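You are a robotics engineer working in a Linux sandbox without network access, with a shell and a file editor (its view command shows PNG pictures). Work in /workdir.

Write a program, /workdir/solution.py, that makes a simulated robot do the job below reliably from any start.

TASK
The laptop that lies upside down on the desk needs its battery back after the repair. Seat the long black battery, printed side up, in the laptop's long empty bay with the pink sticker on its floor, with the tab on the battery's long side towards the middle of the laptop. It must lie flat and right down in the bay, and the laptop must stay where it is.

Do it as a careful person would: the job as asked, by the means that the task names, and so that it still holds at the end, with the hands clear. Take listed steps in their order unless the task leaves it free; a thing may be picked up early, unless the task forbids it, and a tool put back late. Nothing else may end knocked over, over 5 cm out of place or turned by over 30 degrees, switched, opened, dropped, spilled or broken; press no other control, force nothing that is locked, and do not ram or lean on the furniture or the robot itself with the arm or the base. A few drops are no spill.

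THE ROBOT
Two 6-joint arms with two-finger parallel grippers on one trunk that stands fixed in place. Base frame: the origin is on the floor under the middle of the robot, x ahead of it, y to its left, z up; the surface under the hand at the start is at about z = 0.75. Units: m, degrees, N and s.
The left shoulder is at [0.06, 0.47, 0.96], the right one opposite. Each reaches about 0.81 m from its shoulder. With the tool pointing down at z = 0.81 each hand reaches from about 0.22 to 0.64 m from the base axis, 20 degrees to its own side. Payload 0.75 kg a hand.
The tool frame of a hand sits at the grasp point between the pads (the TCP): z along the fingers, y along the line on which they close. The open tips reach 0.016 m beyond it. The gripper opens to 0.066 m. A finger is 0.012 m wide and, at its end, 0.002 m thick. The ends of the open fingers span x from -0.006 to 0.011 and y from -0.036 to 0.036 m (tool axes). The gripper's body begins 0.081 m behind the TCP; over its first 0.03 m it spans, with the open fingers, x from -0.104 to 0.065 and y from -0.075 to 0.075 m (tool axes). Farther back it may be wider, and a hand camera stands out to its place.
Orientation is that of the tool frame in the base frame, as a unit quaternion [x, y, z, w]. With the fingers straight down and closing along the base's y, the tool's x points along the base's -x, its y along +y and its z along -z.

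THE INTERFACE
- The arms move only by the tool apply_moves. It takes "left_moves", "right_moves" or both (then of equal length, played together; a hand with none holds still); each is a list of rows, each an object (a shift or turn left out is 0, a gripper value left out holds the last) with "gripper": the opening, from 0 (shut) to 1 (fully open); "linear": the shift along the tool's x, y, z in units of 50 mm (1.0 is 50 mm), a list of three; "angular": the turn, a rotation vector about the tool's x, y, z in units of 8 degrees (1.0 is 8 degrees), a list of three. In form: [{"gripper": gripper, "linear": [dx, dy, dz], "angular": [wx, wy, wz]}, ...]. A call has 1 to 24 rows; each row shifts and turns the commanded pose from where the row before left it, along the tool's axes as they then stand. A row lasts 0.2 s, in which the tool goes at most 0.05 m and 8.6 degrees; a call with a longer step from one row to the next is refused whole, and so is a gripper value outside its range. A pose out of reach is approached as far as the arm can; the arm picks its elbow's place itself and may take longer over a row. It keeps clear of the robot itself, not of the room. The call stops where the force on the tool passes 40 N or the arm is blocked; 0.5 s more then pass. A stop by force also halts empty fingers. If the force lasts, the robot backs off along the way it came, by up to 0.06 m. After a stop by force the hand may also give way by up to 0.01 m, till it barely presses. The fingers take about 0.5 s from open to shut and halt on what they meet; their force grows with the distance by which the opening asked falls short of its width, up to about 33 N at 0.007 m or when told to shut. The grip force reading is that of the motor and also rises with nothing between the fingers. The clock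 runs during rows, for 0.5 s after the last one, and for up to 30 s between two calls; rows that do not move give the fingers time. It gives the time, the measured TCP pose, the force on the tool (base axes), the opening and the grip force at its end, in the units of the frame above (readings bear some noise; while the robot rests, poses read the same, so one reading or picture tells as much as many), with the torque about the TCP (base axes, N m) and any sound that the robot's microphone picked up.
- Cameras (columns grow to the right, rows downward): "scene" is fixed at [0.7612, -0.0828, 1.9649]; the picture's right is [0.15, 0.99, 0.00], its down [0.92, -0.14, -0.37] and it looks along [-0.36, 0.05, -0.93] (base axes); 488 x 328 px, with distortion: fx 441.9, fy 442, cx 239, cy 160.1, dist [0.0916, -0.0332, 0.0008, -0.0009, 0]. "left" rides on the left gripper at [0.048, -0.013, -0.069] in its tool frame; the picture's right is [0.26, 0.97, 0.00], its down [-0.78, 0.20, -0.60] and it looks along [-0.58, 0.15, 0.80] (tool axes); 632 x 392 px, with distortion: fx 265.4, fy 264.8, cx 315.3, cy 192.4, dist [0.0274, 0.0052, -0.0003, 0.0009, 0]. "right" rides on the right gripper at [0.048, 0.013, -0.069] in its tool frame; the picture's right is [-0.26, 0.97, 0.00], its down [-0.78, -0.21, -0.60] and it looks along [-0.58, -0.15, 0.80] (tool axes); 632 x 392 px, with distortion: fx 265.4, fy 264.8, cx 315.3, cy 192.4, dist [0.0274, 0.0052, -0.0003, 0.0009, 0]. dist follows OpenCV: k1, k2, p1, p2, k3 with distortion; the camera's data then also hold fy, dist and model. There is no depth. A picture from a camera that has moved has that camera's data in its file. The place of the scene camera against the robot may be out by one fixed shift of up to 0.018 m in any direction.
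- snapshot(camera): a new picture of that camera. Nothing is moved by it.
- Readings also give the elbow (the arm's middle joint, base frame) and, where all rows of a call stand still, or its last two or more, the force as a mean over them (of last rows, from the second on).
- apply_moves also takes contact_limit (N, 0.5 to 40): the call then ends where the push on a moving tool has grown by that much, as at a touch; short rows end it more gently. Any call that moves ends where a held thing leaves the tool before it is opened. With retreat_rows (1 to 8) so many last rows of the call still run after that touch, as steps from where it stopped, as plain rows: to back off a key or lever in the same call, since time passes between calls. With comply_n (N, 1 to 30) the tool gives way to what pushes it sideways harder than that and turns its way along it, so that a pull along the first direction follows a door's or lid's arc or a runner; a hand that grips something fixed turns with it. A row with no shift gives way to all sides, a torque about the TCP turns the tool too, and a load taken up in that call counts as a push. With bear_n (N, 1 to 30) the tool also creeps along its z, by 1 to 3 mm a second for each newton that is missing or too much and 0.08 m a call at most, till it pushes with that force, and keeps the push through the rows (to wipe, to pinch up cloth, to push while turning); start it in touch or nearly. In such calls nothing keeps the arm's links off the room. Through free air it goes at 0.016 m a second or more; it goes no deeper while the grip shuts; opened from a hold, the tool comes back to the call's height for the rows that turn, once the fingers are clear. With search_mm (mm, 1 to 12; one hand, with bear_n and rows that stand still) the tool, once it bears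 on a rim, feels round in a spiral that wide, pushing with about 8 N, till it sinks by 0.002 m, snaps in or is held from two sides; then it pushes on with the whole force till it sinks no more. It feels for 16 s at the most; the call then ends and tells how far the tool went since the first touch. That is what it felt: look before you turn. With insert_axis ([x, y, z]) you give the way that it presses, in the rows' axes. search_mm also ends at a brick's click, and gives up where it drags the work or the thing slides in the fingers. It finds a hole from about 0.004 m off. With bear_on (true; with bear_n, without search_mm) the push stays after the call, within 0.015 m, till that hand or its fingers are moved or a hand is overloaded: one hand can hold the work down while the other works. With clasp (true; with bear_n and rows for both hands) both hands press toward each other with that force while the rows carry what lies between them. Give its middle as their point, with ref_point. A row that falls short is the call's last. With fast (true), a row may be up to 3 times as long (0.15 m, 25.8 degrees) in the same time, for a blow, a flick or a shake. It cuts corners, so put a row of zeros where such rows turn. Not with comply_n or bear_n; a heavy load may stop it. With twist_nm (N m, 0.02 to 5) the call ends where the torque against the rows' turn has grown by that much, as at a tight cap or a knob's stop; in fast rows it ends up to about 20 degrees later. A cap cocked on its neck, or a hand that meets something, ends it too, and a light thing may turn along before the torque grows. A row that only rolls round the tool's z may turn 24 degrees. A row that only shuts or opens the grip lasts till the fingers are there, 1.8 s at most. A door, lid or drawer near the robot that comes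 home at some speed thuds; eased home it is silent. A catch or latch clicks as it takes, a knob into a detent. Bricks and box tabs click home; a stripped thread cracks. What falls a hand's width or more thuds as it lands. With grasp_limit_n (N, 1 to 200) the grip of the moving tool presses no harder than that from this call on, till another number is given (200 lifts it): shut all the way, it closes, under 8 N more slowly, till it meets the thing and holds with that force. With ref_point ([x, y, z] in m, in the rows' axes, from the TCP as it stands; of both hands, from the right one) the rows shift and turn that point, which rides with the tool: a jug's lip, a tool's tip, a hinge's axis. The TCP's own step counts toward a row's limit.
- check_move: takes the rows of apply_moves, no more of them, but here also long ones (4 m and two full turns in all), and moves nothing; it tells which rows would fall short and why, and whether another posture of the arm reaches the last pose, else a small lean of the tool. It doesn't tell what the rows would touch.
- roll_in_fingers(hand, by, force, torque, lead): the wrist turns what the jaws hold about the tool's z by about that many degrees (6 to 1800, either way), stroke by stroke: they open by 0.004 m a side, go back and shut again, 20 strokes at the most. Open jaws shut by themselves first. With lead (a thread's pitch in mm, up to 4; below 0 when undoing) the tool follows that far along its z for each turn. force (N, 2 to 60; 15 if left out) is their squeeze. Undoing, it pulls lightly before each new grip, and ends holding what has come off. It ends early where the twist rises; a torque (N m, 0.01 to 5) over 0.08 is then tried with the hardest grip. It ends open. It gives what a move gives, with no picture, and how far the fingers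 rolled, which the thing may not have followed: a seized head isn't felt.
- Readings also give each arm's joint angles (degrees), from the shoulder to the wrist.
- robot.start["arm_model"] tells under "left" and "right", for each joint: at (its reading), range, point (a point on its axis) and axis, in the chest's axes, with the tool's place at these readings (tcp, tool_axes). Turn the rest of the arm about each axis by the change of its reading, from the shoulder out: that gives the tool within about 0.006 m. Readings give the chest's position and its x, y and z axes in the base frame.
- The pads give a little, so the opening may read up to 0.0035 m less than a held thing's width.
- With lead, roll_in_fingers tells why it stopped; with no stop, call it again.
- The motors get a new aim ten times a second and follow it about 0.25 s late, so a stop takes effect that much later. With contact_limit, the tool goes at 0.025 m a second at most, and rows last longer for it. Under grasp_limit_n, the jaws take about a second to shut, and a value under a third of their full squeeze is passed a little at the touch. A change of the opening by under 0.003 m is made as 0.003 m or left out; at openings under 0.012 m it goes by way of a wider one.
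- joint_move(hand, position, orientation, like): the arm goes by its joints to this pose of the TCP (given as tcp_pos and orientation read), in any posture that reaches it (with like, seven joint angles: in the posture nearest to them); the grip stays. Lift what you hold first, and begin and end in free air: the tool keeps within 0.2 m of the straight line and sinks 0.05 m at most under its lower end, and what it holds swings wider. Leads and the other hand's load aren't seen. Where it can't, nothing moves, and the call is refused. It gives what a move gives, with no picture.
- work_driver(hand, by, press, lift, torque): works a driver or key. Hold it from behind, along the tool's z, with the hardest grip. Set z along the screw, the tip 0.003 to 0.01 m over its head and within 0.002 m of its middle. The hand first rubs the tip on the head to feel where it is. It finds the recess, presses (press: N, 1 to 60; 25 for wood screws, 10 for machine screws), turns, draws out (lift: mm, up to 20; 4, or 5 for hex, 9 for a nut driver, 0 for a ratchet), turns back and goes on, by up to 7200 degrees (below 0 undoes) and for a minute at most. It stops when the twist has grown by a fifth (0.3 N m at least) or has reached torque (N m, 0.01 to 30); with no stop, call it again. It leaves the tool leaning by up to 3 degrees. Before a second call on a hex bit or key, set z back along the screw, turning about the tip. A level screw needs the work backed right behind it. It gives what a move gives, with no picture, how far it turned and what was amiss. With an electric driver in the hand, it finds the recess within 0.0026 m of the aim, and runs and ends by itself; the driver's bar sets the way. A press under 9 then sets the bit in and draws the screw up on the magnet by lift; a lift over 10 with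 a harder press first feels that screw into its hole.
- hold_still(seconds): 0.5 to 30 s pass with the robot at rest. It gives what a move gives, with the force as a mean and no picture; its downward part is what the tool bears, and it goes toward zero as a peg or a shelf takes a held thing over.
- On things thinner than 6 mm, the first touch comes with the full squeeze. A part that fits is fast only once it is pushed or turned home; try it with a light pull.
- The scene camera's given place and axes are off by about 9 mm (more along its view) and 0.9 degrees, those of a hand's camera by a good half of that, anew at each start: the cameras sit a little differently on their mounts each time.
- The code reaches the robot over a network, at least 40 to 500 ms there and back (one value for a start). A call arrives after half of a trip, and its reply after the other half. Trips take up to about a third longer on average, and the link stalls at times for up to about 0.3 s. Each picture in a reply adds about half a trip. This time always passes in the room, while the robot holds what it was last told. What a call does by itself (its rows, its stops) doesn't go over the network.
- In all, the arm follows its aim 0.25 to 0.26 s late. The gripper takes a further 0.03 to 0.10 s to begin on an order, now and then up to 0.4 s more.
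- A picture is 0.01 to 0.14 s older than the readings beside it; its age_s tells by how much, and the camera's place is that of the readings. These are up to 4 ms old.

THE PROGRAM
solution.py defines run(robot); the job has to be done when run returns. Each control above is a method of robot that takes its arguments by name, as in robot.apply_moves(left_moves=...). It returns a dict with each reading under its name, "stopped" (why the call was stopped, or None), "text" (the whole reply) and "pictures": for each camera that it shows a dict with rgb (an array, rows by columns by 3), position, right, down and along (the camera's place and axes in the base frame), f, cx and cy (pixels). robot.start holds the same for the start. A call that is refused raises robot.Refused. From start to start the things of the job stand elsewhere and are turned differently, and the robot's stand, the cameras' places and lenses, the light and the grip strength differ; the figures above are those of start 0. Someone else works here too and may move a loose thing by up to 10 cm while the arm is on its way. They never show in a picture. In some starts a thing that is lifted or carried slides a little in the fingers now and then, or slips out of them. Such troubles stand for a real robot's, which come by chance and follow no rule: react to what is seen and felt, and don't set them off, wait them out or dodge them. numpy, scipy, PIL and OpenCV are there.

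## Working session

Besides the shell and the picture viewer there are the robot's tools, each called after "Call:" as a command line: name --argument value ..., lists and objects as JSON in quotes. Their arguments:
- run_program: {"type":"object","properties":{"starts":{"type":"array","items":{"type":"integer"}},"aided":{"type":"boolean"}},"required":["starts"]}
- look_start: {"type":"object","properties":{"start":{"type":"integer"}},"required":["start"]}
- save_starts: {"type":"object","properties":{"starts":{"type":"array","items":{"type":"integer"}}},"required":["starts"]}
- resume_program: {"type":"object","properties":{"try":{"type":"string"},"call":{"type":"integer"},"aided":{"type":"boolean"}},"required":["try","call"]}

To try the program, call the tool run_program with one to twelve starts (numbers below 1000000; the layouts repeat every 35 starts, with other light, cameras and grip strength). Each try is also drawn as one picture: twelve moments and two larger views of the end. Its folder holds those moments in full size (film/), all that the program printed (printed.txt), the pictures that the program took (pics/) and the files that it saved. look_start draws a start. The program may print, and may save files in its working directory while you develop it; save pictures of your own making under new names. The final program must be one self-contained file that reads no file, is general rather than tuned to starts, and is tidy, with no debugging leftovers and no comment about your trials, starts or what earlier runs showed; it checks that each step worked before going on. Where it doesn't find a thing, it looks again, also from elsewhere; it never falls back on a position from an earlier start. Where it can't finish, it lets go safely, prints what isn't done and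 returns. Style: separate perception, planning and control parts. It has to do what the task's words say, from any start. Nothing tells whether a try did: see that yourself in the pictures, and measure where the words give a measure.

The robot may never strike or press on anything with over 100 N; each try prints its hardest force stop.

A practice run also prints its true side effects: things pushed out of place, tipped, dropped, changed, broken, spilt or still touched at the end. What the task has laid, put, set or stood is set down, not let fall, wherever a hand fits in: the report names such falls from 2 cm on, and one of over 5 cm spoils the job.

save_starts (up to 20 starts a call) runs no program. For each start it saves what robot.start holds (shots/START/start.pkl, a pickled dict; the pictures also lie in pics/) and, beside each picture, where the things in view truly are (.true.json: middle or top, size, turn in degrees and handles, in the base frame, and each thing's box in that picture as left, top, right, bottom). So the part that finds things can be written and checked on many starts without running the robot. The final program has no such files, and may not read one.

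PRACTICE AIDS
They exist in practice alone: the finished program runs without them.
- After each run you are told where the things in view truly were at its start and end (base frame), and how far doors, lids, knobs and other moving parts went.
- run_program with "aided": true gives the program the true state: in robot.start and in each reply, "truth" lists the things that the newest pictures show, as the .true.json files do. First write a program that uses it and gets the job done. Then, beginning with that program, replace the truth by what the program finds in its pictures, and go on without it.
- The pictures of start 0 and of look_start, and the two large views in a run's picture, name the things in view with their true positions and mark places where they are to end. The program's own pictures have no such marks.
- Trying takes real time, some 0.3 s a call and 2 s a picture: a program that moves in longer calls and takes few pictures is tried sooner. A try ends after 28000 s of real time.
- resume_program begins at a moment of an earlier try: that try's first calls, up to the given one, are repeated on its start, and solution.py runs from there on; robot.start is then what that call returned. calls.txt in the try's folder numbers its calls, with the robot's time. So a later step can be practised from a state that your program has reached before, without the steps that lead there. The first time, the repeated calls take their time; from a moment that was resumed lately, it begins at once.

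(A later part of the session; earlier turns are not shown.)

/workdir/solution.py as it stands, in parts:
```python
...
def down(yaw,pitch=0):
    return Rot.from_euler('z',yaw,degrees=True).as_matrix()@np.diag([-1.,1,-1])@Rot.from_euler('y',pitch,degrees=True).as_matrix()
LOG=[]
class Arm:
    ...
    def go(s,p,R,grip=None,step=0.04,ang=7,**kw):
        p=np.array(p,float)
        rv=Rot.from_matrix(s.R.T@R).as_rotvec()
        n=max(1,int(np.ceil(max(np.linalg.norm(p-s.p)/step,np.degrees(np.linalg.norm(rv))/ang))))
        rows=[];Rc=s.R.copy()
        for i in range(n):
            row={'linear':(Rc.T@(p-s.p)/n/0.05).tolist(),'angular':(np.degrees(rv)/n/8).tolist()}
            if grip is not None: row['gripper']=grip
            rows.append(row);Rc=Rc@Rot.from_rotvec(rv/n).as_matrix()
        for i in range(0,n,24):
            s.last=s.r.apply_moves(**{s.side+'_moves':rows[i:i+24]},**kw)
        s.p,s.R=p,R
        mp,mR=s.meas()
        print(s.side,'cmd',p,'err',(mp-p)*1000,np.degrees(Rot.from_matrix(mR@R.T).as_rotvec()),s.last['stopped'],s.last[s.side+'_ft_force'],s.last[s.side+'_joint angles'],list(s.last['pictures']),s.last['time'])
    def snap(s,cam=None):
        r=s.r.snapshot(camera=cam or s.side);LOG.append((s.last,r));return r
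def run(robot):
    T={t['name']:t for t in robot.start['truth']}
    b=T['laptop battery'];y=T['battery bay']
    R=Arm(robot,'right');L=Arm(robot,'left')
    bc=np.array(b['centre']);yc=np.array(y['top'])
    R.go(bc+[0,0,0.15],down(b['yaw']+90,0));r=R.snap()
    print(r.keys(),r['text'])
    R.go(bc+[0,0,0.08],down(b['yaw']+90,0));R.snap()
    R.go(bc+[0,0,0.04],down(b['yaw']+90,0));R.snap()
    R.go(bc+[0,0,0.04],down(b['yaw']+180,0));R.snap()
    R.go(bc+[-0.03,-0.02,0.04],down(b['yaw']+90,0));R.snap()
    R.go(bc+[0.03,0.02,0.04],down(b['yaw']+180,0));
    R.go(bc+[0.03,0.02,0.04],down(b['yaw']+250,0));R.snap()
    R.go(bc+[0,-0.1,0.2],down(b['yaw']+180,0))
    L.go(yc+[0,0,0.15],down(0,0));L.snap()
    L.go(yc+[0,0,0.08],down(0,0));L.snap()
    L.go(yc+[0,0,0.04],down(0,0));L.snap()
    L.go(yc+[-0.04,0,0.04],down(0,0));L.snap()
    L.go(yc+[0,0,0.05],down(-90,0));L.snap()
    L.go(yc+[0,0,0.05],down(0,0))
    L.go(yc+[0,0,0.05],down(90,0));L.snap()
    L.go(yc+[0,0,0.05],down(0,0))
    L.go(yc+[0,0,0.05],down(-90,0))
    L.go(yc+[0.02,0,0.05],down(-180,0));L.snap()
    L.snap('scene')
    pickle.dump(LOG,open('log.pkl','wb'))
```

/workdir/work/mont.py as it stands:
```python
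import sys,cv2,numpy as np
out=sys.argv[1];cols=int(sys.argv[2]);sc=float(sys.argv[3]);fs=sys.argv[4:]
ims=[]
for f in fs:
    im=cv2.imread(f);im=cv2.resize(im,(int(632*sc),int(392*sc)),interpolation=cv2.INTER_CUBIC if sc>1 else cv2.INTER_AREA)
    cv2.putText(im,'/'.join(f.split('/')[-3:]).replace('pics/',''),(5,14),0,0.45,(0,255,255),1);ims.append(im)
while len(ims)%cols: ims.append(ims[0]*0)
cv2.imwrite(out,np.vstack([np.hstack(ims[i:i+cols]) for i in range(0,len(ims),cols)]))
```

View /workdir/work/a.png

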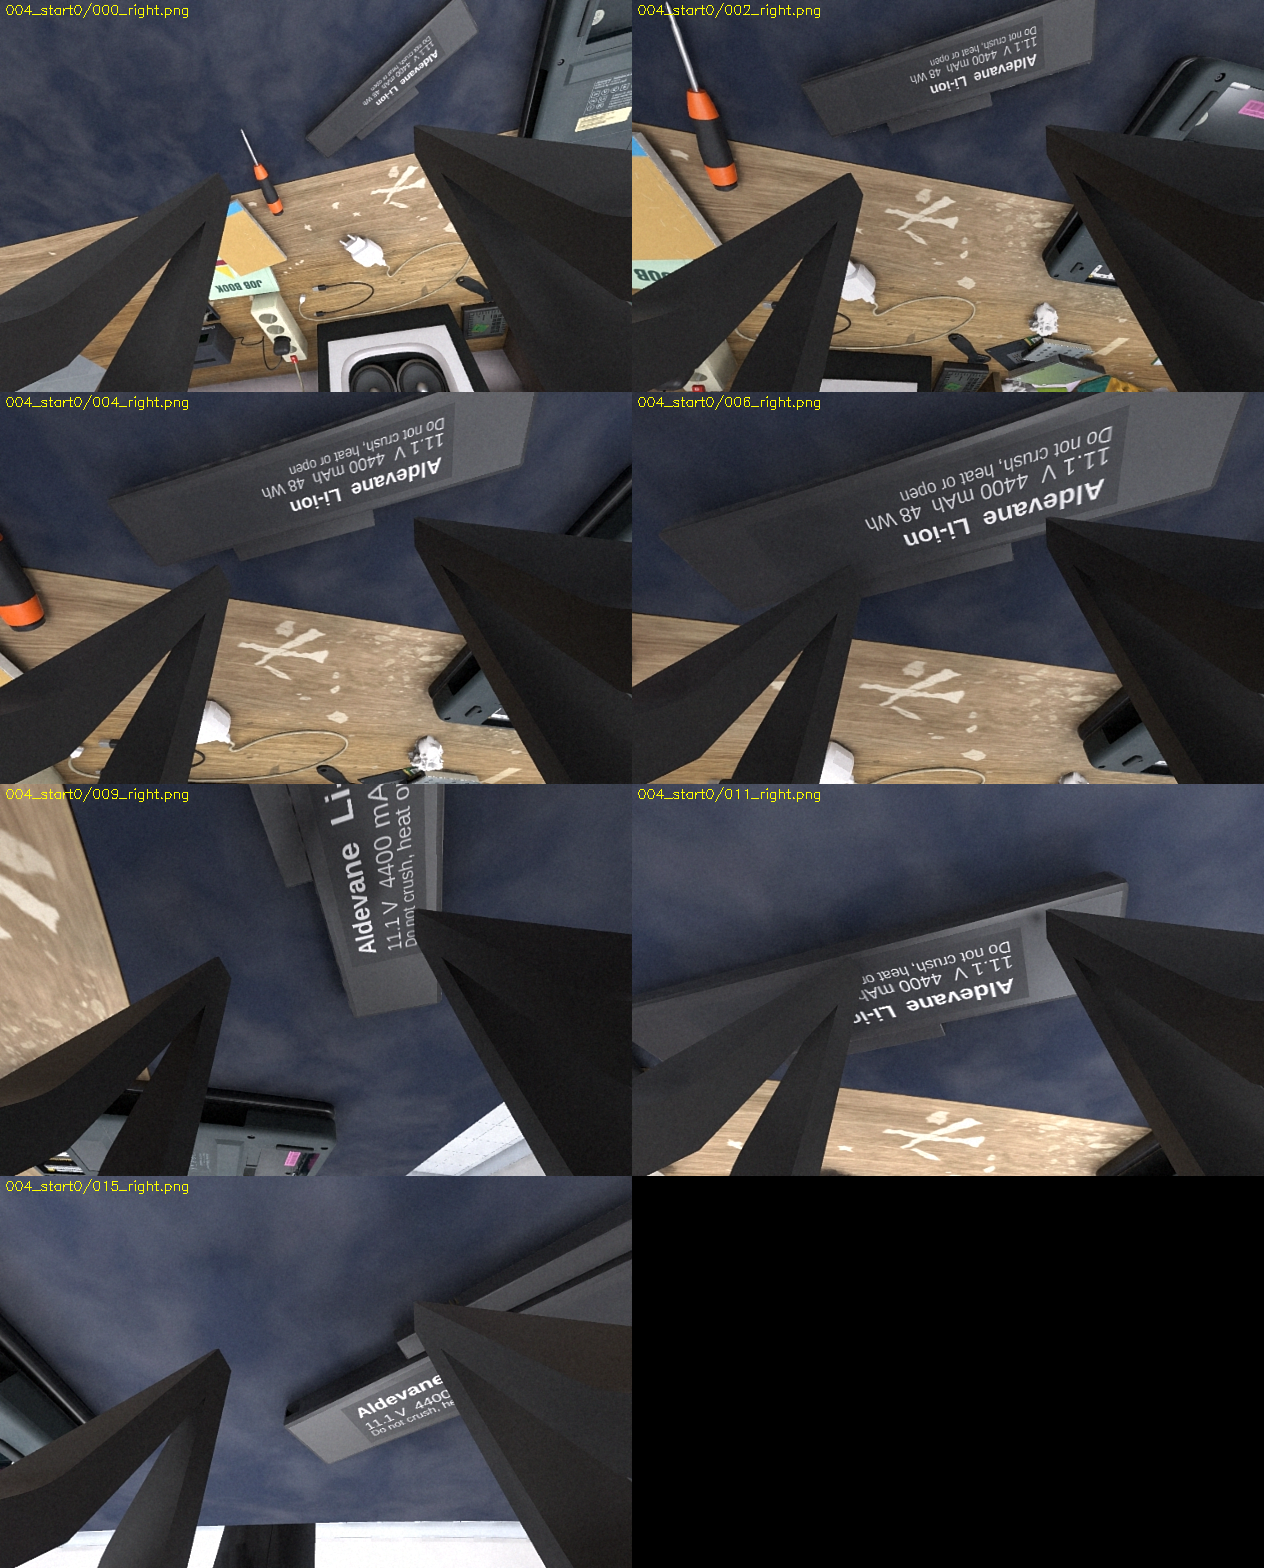

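View /workdir/work/b.png

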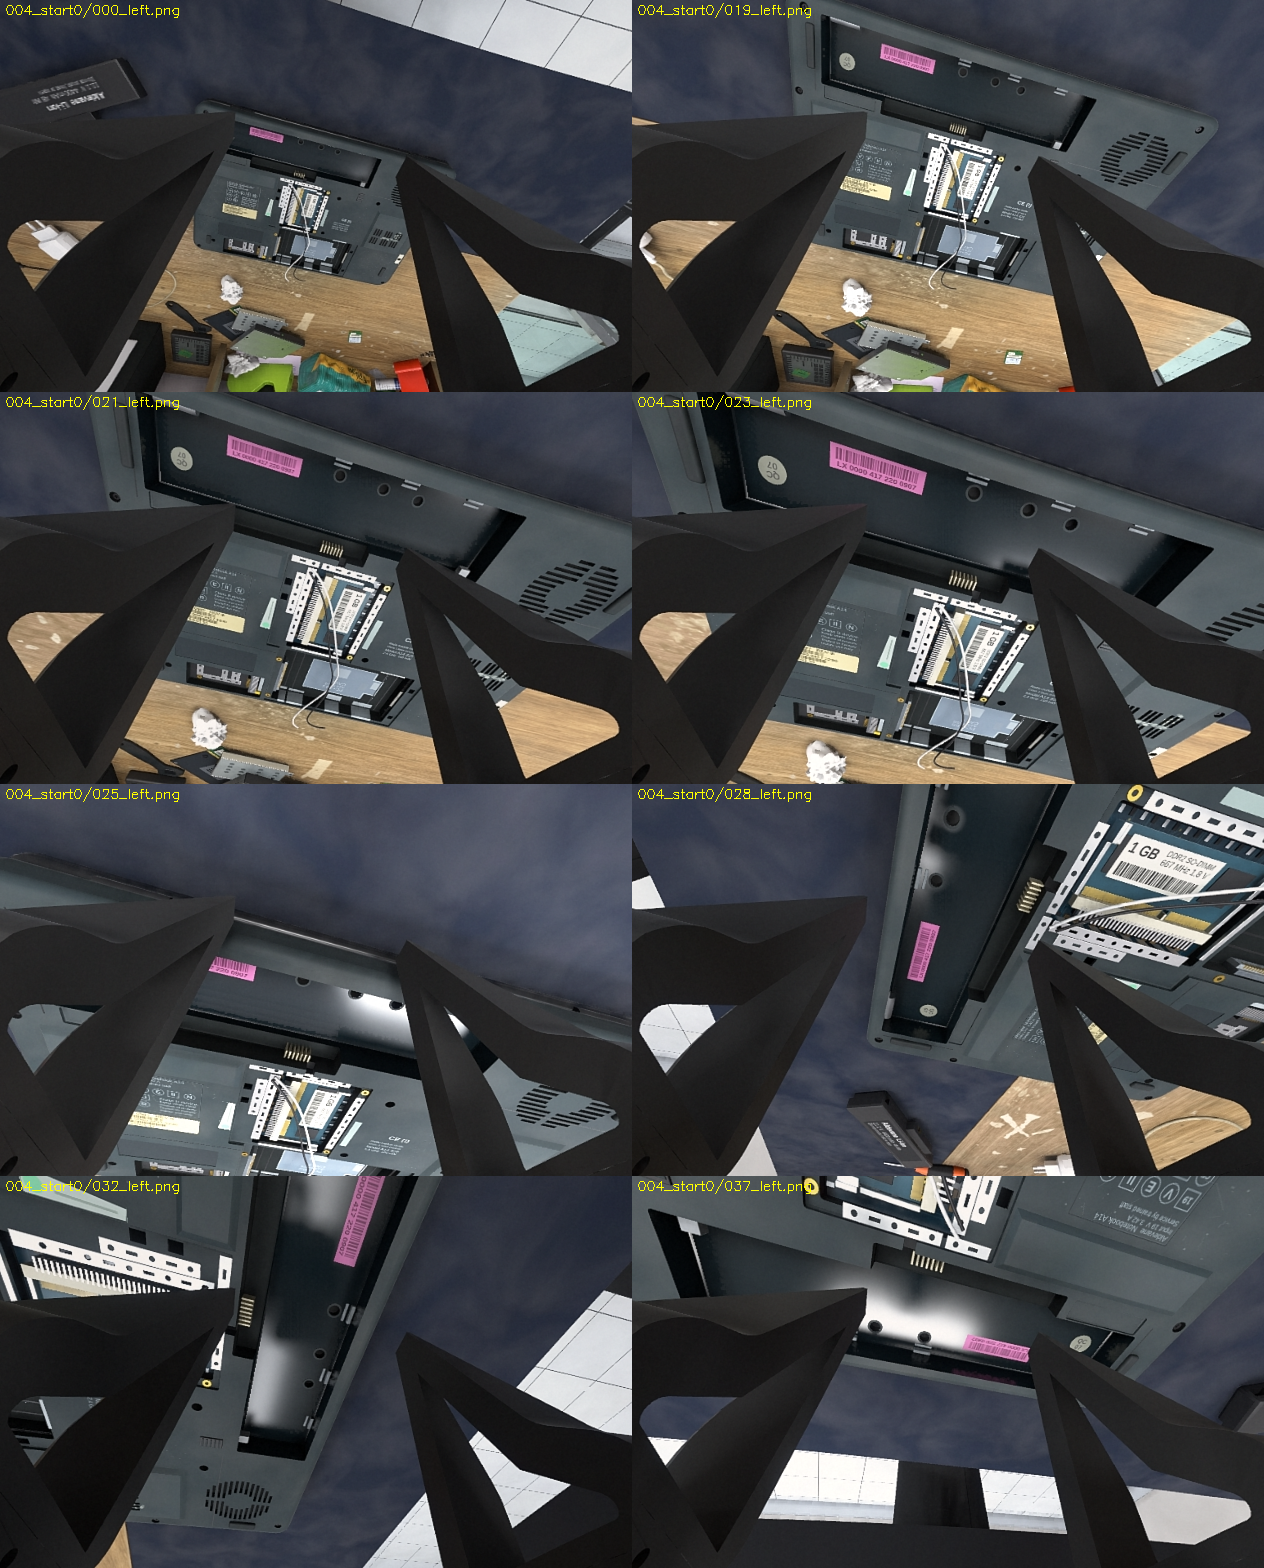

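```bash
cd /workdir
python3 - <<'E'
s=open('solution.py').read()
i=s.index('def run')
s=s[:i].replace("        print(s.side,'cmd'","        if 0:print(s.side,'cmd'")+'''def run(robot):
    T={t['name']:t for t in robot.start['truth']}
    b=T['laptop battery'];y=T['battery bay']
    R=Arm(robot,'right');L=Arm(robot,'left')
    bc=np.array(b['centre']);yc=np.array(y['top'])
    R.go([0.3,-0.4,1.0],down(0))
    for yaw,pts in [(0,[(0,0,.16),(.07,.04,.2),(.02,-.06,.08),(.02,0,.08),(.02,.07,.08),(.02,.14,.08),(.08,.14,.08),(.08,.07,.08),(.08,0,.08),(.08,-.06,.08),(.14,-.02,.08),(.14,.05,.08),(.14,.13,.08),(.07,.03,.04),(.01,.06,.04),(.01,-.06,.04)]),
                    (-90,[(0,0,.12),(0,0,.06),(0,0,.035),(0,.05,.04),(0,-.07,.04),(.05,-.03,.05),(.06,.03,.05),(.1,0,.1),(.03,.1,.08)]),
                    (-180,[(0,0,.12),(.0,.05,.05),(.0,-.05,.05),(.06,.03,.06)]),(-90,[]),(0,[]),
                    (90,[(0,0,.12),(0,0,.06),(0,0,.035),(0,.08,.04),(0,-.05,.04),(.05,.05,.05),(.06,.1,.05),(.1,.08,.1)])]:
        L.go(yc+[0,0,.14],down(yaw))
        for p in pts:
            L.go(yc+p,down(yaw));L.snap()
    L.go([0.3,0.45,1.0],down(0))
    y0=(b['yaw']+90+90)%180-90
    for yaw in (y0-90,y0,y0+90,y0+170):
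        R.go([bc[0],bc[1],0.95],down(yaw));r=R.snap()
        bc=np.array(([t for t in r['truth'] if t['name']=='laptop battery']+[b])[0]['centre'])
        c,s=np.cos(np.radians(yaw)),np.sin(np.radians(yaw))
        for f,l,h in [(0,0,.12),(0,0,.07),(0,0,.04),(0.0,0.04,.04),(-.03,-.03,.04),(-.06,0,.05)]:
            R.go(bc+[c*f-s*l,s*f+c*l,h],down(yaw));R.snap()
    R.go([0.35,-0.3,1.0],down(0))
    for A in (R,L):
        A.go([0.12,0.3 if A is L else -0.3,1.2],down(0,0)) if 0 else None
        for g in (1,0.8,0.68,0.3,0):
            A.go(A.p,A.R,grip=g);A.go(A.p,A.R,grip=g);A.snap()
    pickle.dump(LOG,open('log.pkl','wb'))
'''
open('solution.py','w').write(s)
E
```

```text
(no output)
```

Call:
run_program --starts '[25]' --aided true

```text
start 25: the program ran to its end; ended at 149 s after 169 calls; force stops 0; side effects: white antenna wire was pushed out of place; picture: runs/005_start25/film.png
truly, at the start (base frame, m): laptop battery middle [0.387, -0.14, 0.759], turned 120.0 degrees; battery bay top [0.38, 0.177, 0.766], turned -90.0 degrees; memory clip on the battery side middle [0.43, 0.22, 0.777], slid to 0.0 (shut 0.0, open 0.004); battery lock slider middle [0.411, 0.275, 0.777], slid to 0.0 (shut 0.0, open 0.006); cross head screwdriver middle [0.473, -0.3, 0.758], turned -90.0 degrees; blue memory module middle [0.465, 0.209, 0.775], turned -90.0 degrees; laptop middle [0.47, 0.217, 0.771], turned -90.0 degrees; laptop lid middle [0.47, 0.217, 0.754], turned to -0.0 degrees (shut 0.0, open 130.0); white antenna wire middle [0.524, 0.212, 0.782]; black antenna wire middle [0.528, 0.215, 0.782]; usb charger middle [0.654, -0.188, 0.764], turned 124.0 degrees; brown notebook cover middle [0.586, -0.386, 0.765], turned to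 -0.0 degrees (shut 0.0, open 180.0); brown notebook middle [0.586, -0.385, 0.761], turned -78.0 degrees; white usb plug middle [0.692, -0.163, 0.764], turned 124.0 degrees; green notebook cover middle [0.639, -0.436, 0.757], turned to -0.0 degrees (shut 0.0, open 180.0); green notebook middle [0.639, -0.435, 0.753], turned -94.0 degrees
truly, at the end (base frame, m): laptop battery middle [0.38, -0.144, 0.759], turned 122.0 degrees; battery bay top [0.335, 0.209, 0.766], turned -98.0 degrees; cross head screwdriver middle [0.473, -0.3, 0.758], turned -90.0 degrees; usb charger middle [0.654, -0.188, 0.764], turned 124.0 degrees; white usb plug middle [0.692, -0.163, 0.764], turned 124.0 degrees; battery lock slider middle [0.379, 0.302, 0.777], slid to 0.0 (shut 0.0, open 0.006); brown notebook cover middle [0.586, -0.386, 0.765], turned to -0.0 degrees (shut 0.0, open 180.0); brown notebook middle [0.586, -0.385, 0.761], turned -78.0 degrees; memory clip on the battery side middle [0.39, 0.245, 0.777], slid to 0.0 (shut 0.0, open 0.004); laptop middle [0.43, 0.237, 0.771], turned -98.0 degrees; white antenna wire middle [0.46, 0.268, 0.78]; black antenna wire middle [0.47, 0.262, 0.782]; blue memory module middle [0.424, 0.23, 0.775], turned -98.0 degrees; memory clip on the disk side middle [0.46, 0.236, 0.777], slid to 0.0 (shut 0.0, open 0.004); laptop lid middle [0.429, 0.237, 0.754], turned to -0.0 degrees (shut 0.0, open 130.0); green notebook cover middle [0.639, -0.436, 0.757], turned to -0.0 degrees (shut 0.0, open 180.0)
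truly, parts that move: memory clip on the battery side slides from 0 (shut) to 4 (open) mm: 0 at the start, 0 to 0 on the way, 0 at the end; battery lock slider slides from 0 (shut) to 6 (open) mm: 0 at the start, 0 to 0 on the way, 0 at the end; laptop lid turns from 0 (shut) to 130 (open) degrees: -0 at the start, -0 to -0 on the way, -0 at the end; brown notebook cover turns from 0 (shut) to 180 (open) degrees: -0 at the start, -0 to -0 on the way, -0 at the end; green notebook cover turns from 0 (shut) to 180 (open) degrees: -0 at the start, -0 to -0 on the way, -0 at the end; memory clip on the disk side slides from 0 (shut) to 4 (open) mm: 0 at the start, 0 to 0 on the way, 0 at the end
```

```bash
cd /workdir; python3 - <<'E'
import pickle,numpy as np
L=pickle.load(open('runs/005_start25/log.pkl','rb'))
pl=pb=None
for i,(m,r) in enumerate(L):
    T={t['name']:t for t in r['truth']};c=list(r['pictures'])[0]
    l=T.get('laptop');b=T.get('laptop battery')
    l=l and (l['centre'],l['yaw']);b=b and (b['centre'],b['yaw'])
    if (l and l!=pl) or (b and b!=pb): print(i,c,m[c+'_tcp_pos'],m[c+'_ft_force'],l,b)
    pl=l or pl;pb=b or pb
print(len(L))
E
python3 work/mont.py work/a.png 4 0.55 $(ls runs/005_start25/pics/*left.png | sed -n 2,21p)
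```

```text
0 left [0.3762, 0.1767, 0.9197] [-5.0, 2.7, -6.0] ([0.47, 0.217, 0.771], -90.0) ([0.387, -0.14, 0.759], 120.0)
14 left [0.3931, 0.2353, 0.7971] [17.7, -9.8, -7.6] ([0.43, 0.235, 0.771], -98.0) ([0.387, -0.14, 0.759], 120.0)
32 left [0.3773, 0.2492, 0.7973] [13.0, -15.8, -10.5] ([0.43, 0.237, 0.771], -98.0) ([0.387, -0.14, 0.759], 120.0)
42 right [0.3475, -0.1302, 0.7882] [11.1, 12.1, -7.1] ([0.43, 0.237, 0.771], -98.0) ([0.38, -0.142, 0.759], 122.0)
49 right [0.3647, -0.1847, 0.7886] [11.8, 11.7, -6.5] ([0.43, 0.237, 0.771], -98.0) ([0.38, -0.144, 0.759], 122.0)
75
```

View /workdir/work/a.png

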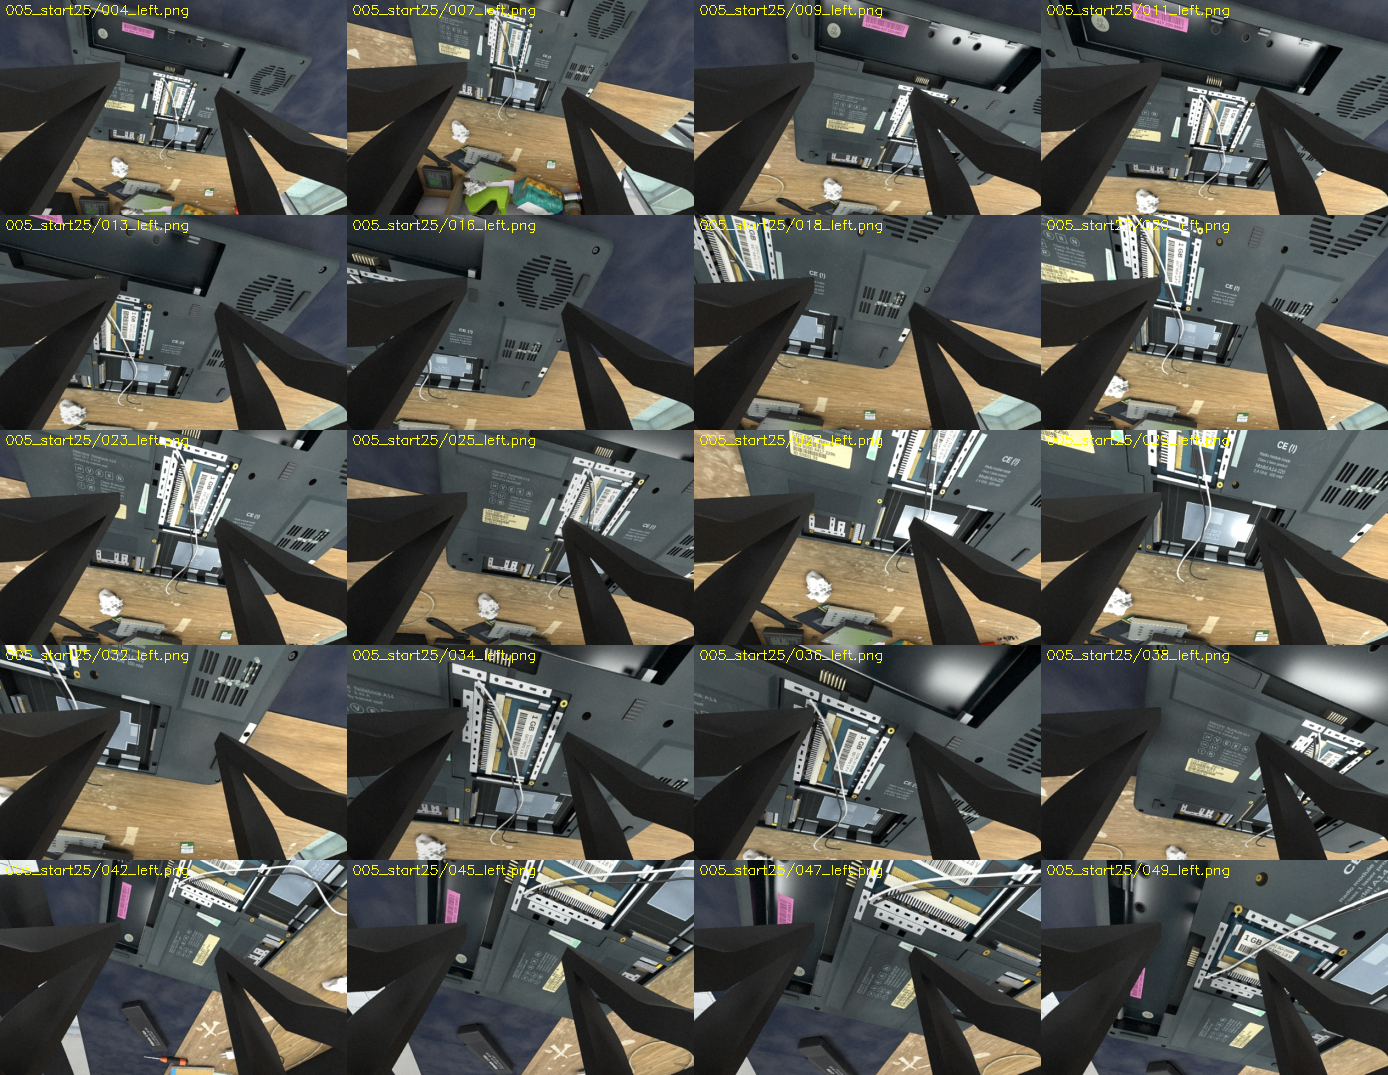

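```bash
cd /workdir
cat > work/common.py <<'E'
import numpy as np,cv2,pickle
from scipy.spatial.transform import Rotation as Rot
np.set_printoptions(precision=3,suppress=True,linewidth=200)
def T_of(R,p):
    T=np.eye(4);T[:3,:3]=R;T[:3,3]=p;return T
def camT(p):
    R=Rot.from_matrix(np.c_[p['right'],p['down'],p['along']]).as_matrix();return T_of(R,p['position'])
def Rz(d): return Rot.from_euler('z',d,degrees=True).as_matrix()
def proj(p,Tco,X):
    Xc=X@Tco[:3,:3].T+Tco[:3,3];z=np.maximum(Xc[...,2],1e-4);x=Xc[...,0]/z;y=Xc[...,1]/z
    k1,k2,p1,p2,k3=p['dist'];r2=np.minimum(x*x+y*y,4);d=1+r2*(k1+r2*(k2+r2*k3))
    return np.stack([p['f']*(x*d+2*p1*x*y+p2*(r2+2*x*x))+p['cx'],p['fy']*(y*d+p1*(r2+2*y*y)+2*p2*x*y)+p['cy']],-1)
def grid(x0,x1,y0,y1,res,z):
    xs=np.arange(x0,x1,res);ys=np.arange(y0,y1,res);X,Y=np.meshgrid(xs,ys,indexing='ij')
    return np.stack([X,Y,np.zeros_like(X)+z],-1)
def warp(im,uv): return cv2.remap(im,uv[...,0].astype('f4'),uv[...,1].astype('f4'),cv2.INTER_CUBIC if im.dtype!=bool else 0,borderValue=0)
def step(T,d): return T_of(Rot.from_rotvec(d[:3]).as_matrix(),d[3:])@T
E
cat > work/sfm.py <<'E'
import sys;sys.path.insert(0,'work')
from common import *
from scipy.optimize import least_squares
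from scipy.sparse import lil_matrix
def load(run,name,cam,idx=None):
    L=pickle.load(open(run+'/log.pkl','rb'));V=[]
    allp=[r['pictures'][cam]['rgb'].max(2) for m,r in L if cam in r['pictures'] and m[cam+'_grip_width']>.06]
    mx=np.percentile(np.array(allp),85,axis=0).astype('u1')
    mask=cv2.erode((cv2.medianBlur(mx,5)>68).astype('u1'),np.ones((9,9)))*255
    for i,(m,r) in enumerate(L):
        if cam not in r['pictures'] or (idx is not None and i not in idx): continue
        T={t['name']:t for t in r['truth']}
        if name not in T: continue
        t=T[name];c=t.get('centre',t.get('top'))
        Two=T_of(Rz(t['yaw']+90),[c[0],c[1],0])
        p=r['pictures'][cam]
        V.append(dict(p=p,T=np.linalg.inv(camT(p))@Two,Two=Two,mask=mask,m=m,i=(run,i),truth=T,cam=cam))
        V[-1]['T0']=V[-1]['T'].copy()
    return V
def ba(V,X,obs,z0,prior=1.0,nfev=40):
    vi=np.array([o[0] for o in obs]);pi=np.array([o[1] for o in obs]);uv=np.array([o[2] for o in obs])
    n=len(V);m=len(X);X=X.copy()
    for it in range(nfev):
        H=np.zeros((6*n,6*n));g=np.zeros(6*n);Hp=np.zeros((m,3,3));gp=np.zeros((m,3));W=np.zeros((6*n,m,3));res=np.zeros(len(obs))
        for k,v in enumerate(V):
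            s=np.where(vi==k)[0]
            if len(s):
                P=X[pi[s]];u=proj(v['p'],v['T'],P);r=u-uv[s];e=np.linalg.norm(r,axis=1);res[s]=e
                sc=max(0.4,30*0.7**it);w=1/(1+(e/sc)**2)/sc**2
                Jc=np.stack([(proj(v['p'],step(v['T'],np.eye(6)[j]*1e-6),P)-u)/1e-6 for j in range(6)],-1)
                Jp=np.stack([(proj(v['p'],v['T'],P+np.eye(3)[j]*1e-6)-u)/1e-6 for j in range(3)],-1)
                H[6*k:6*k+6,6*k:6*k+6]+=np.einsum('n,nij,nik->jk',w,Jc,Jc);g[6*k:6*k+6]+=np.einsum('n,nij,ni->j',w,Jc,r)
                np.add.at(Hp,pi[s],np.einsum('n,nij,nik->njk',w,Jp,Jp));np.add.at(gp,pi[s],np.einsum('n,nij,ni->nj',w,Jp,r))
                Wk=np.zeros((m,6,3));np.add.at(Wk,pi[s],np.einsum('n,nij,nik->njk',w,Jc,Jp));W[6*k:6*k+6]=Wk.transpose(1,0,2)
            D=v['T']@np.linalg.inv(v['T0']);d=np.r_[Rot.from_matrix(D[:3,:3]).as_rotvec(),D[:3,3]];wp=prior/np.r_[[0.08]*3,[0.015]*3]**2
            H[6*k:6*k+6,6*k:6*k+6]+=np.diag(wp);g[6*k:6*k+6]+=wp*d
        wz=1/0.02**2 if it>12 else 1/0.003**2
        Hp[:,2,2]+=wz;gp[:,2]+=wz*(X[:,2]-z0);Hp+=np.eye(3)*1
        Hi=np.linalg.inv(Hp);WH=np.einsum('amj,mjk->amk',W,Hi).reshape(6*n,-1)
        dc=-np.linalg.solve(H-WH@W.reshape(6*n,-1).T,g-WH@gp.ravel())
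        X+=-np.einsum('mjk,mk->mj',Hi,gp+np.einsum('amj,a->mj',W,dc))
        for k,v in enumerate(V): v['T']=step(v['T'],dc[6*k:6*k+6])
    return X,res
def sift_tracks(V,G,maxd):
    sift=cv2.SIFT_create(contrastThreshold=0.02);F=[]
    for v in V:
        uv=proj(v['p'],v['T'],G);im=warp(cv2.cvtColor(v['p']['rgb'],cv2.COLOR_RGB2GRAY),uv);mk=cv2.erode(warp(v['mask'],uv),np.ones((11,11)))
        kp,de=sift.detectAndCompute(im,(mk>200).astype('u1'))
        if de is None: F.append(None);continue
        pt=np.array([k.pt for k in kp],'f4');sz=np.array([k.size for k in kp]);ok=sz<14;pt=pt[ok];de=de[ok]
        sm=lambda A:cv2.remap(A.astype('f4'),pt[:,:1],pt[:,1:],cv2.INTER_LINEAR)[:,0]
        F.append((sm(G),sm(uv),de) if len(pt)>8 else None)
    par={}
    def find(a):
        while par.setdefault(a,a)!=a: a=par[a]
        return a
    bf=cv2.BFMatcher()
    for a in range(len(V)):
        for b in range(a):
            if F[a] is None or F[b] is None: continue
            M=[(x.queryIdx,x.trainIdx) for x,y in bf.knnMatch(F[a][2],F[b][2],k=2) if x.distance<.75*y.distance and np.linalg.norm(F[a][0][x.queryIdx]-F[b][0][x.trainIdx])<maxd]
            if len(M)<12: continue
            M=np.array(M);H,inl=cv2.findHomography(F[a][0][M[:,0],:2],F[b][0][M[:,1],:2],cv2.RANSAC,0.002)
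            if inl is None or inl.sum()<12: continue
            for i,j in M[inl[:,0]>0]: par[find((a,i))]=find((b,j))
    tr={}
    for k in list(par): tr.setdefault(find(k),[]).append(k)
    X=[];obs=[]
    for t in tr.values():
        if len(t)<3 or len({a for a,i in t})<len(t): continue
        for a,i in t: obs.append((a,len(X),F[a][1][i]))
        X.append(np.mean([F[a][0][i] for a,i in t],0))
    return np.array(X,float),obs
if __name__=='__main__':
    V=load('runs/005_start25','laptop','left',range(37))+load('runs/004_start0','laptop','left')
    cv2.imwrite('work/mask.png',np.hstack([V[0]['mask'],V[-1]['mask']]))
    for v in V:
        s=T_of(np.eye(3),[-.09,-.04,0]);v['T']=v['T']@s;v['T0']=v['T0']@s;v['Two']=v['Two']@s
    G=grid(-.045,.225,-.14,.22,.0004,.778)
    for md in (.06,.012):
        X,obs=sift_tracks(V,G,md);X,res=ba(V,X,obs,.778)
        print(len(X),len(obs),np.median(res),np.bincount([o[0] for o,r in zip(obs,res) if r<1]))
    pickle.dump((V,X,obs,res),open('work/lap1.pkl','wb'))
    print(np.histogram(X[:,2],np.arange(.76,.79,.001))[0])
E
time python3 work/sfm.py
```

```text
2553 15730 0.2031835761940503 [463 523 339 510 309 234 203 486 595 540 306 264 122 358 356 360 437 416 349 269 197 268 290 230 342 335 326 175 258 397 345 320 163 262 285 210 283 565 598 442 210 214 103 125]
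2587 16092 0.19801823234545013 [490 554 323 529 322 252 222 462 621 540 301 257 130 353 363 353 468 420 351 280 222 265 313 220 328 335 347 158 263 399 353 308 178 255 291 242 297 576 648 502 224 199 119 136]
[  0   1   1   1  58  26   4   7  43  31  11   4   9  22  91 268  79 142 462 308 782  86 144   2   3   0   0   0   0   0]
real	0m52.200s
user	1m28.023s
sys	0m1.994s
```

```bash
cd /workdir; cat > work/o1.py <<'E'
import sys;sys.path.insert(0,'work')
from common import *
def regauge(V,X,R,t,s=1.0):
    # new = s*(R old)+t
    for v in V:
        Twc=np.linalg.inv(v['T']);v['T']=np.linalg.inv(T_of(R@Twc[:3,:3],s*R@Twc[:3,3]+t))
    return s*X@R.T+t
def ortho(V,G,maxang=50,k=7,sel=None):
    S=[];Wt=[]
    for n,v in enumerate(V):
        if sel is not None and n not in sel: continue
        uv=proj(v['p'],v['T'],G);C=np.linalg.inv(v['T'])[:3,3];d=C-G;r=np.linalg.norm(d,axis=-1);c=d[...,2]/r
        zc=(G@v['T'][:3,:3].T+v['T'][:3,3])[...,2]
        w=(warp(v['mask'],uv)>250)*(zc>0.02)*(c>np.cos(np.radians(maxang)))*c**3/np.maximum(zc,.02)
        S.append(warp(v['p']['rgb'],uv));Wt.append(w.astype('f4'))
    S=np.array(S);Wt=np.array(Wt);o=np.argsort(-Wt,0)[:k]
    S=np.take_along_axis(S,o[...,None],0).astype('f4');Wt=np.take_along_axis(Wt,o,0);S[Wt==0]=np.nan
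    return np.nan_to_num(np.nanmedian(S,0)).astype('u1')
def annotate(im,x0,y0,res,stp=0.01,gam=0.6):
    im=(255*(im[...,::-1]/255.)**gam).astype('u1').copy()
    for k in range(int(np.ceil(x0/stp)),int((x0+res*im.shape[0])/stp)+1):
        r=int(round((k*stp-x0)/res));cv2.line(im,(0,r),(6,r),(0,255,255));cv2.putText(im,str(round(k*stp*1000)),(8,r+3),0,0.32,(0,255,255))
    for k in range(int(np.ceil(y0/stp)),int((y0+res*im.shape[1])/stp)+1):
        r=int(round((k*stp-y0)/res));cv2.line(im,(r,0),(r,6),(0,255,255));cv2.putText(im,str(round(k*stp*1000)),(r-10,16),0,0.32,(0,255,255))
    return im
if __name__=='__main__':
    V,X,obs,res=pickle.load(open('work/lap1.pkl','rb'))
    s=np.abs(X[:,2]-.78)<.002
    for it in range(20):
        c=np.linalg.lstsq(np.c_[X[s,:2],np.ones(s.sum())],X[s,2],rcond=None)[0];e=X[:,2]-X[:,:2]@c[:2]-c[2];s=np.abs(e)<max(.0003,.002*.8**it)
    print(c,s.sum());n=np.array([-c[0],-c[1],1]);n/=np.linalg.norm(n)
    R=Rot.from_rotvec(np.cross(n,[0,0,1])).as_matrix();X=regauge(V,X,R,np.array([0,0,-(X[s]@R.T)[:,2].mean()]))
    h,e=np.histogram(X[:,2]*1000,np.arange(-17,5,.5));print(dict(zip(e.tolist(),h.tolist())))
    pickle.dump((V,X,obs,res),open('work/lap2.pkl','wb'))
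    G=grid(-.045,.225,-.14,.22,.00025,0)
    im=np.vstack([ortho(V,G[i:i+270]) for i in range(0,len(G),270)])
    cv2.imwrite('work/a.png',annotate(im,-.045,-.14,.00025))
E
python3 work/o1.py 2>&1 | grep -v -i warn
```

```text
  return np.nan_to_num(np.nanmedian(S,0)).astype('u1')
[ 0.012 -0.003  0.779] 860
{-17.0: 0, -16.5: 0, -16.0: 0, -15.5: 1, -15.0: 21, -14.5: 53, -14.0: 11, -13.5: 10, -13.0: 21, -12.5: 39, -12.0: 13, -11.5: 6, -11.0: 4, -10.5: 2, -10.0: 1, -9.5: 5, -9.0: 0, -8.5: 2, -8.0: 3, -7.5: 7, -7.0: 58, -6.5: 45, -6.0: 25, -5.5: 60, -5.0: 166, -4.5: 48, -4.0: 33, -3.5: 41, -3.0: 86, -2.5: 98, -2.0: 276, -1.5: 181, -1.0: 91, -0.5: 479, 0.0: 470, 0.5: 43, 1.0: 15, 1.5: 20, 2.0: 132, 2.5: 10, 3.0: 1, 3.5: 2, 4.0: 1}
```

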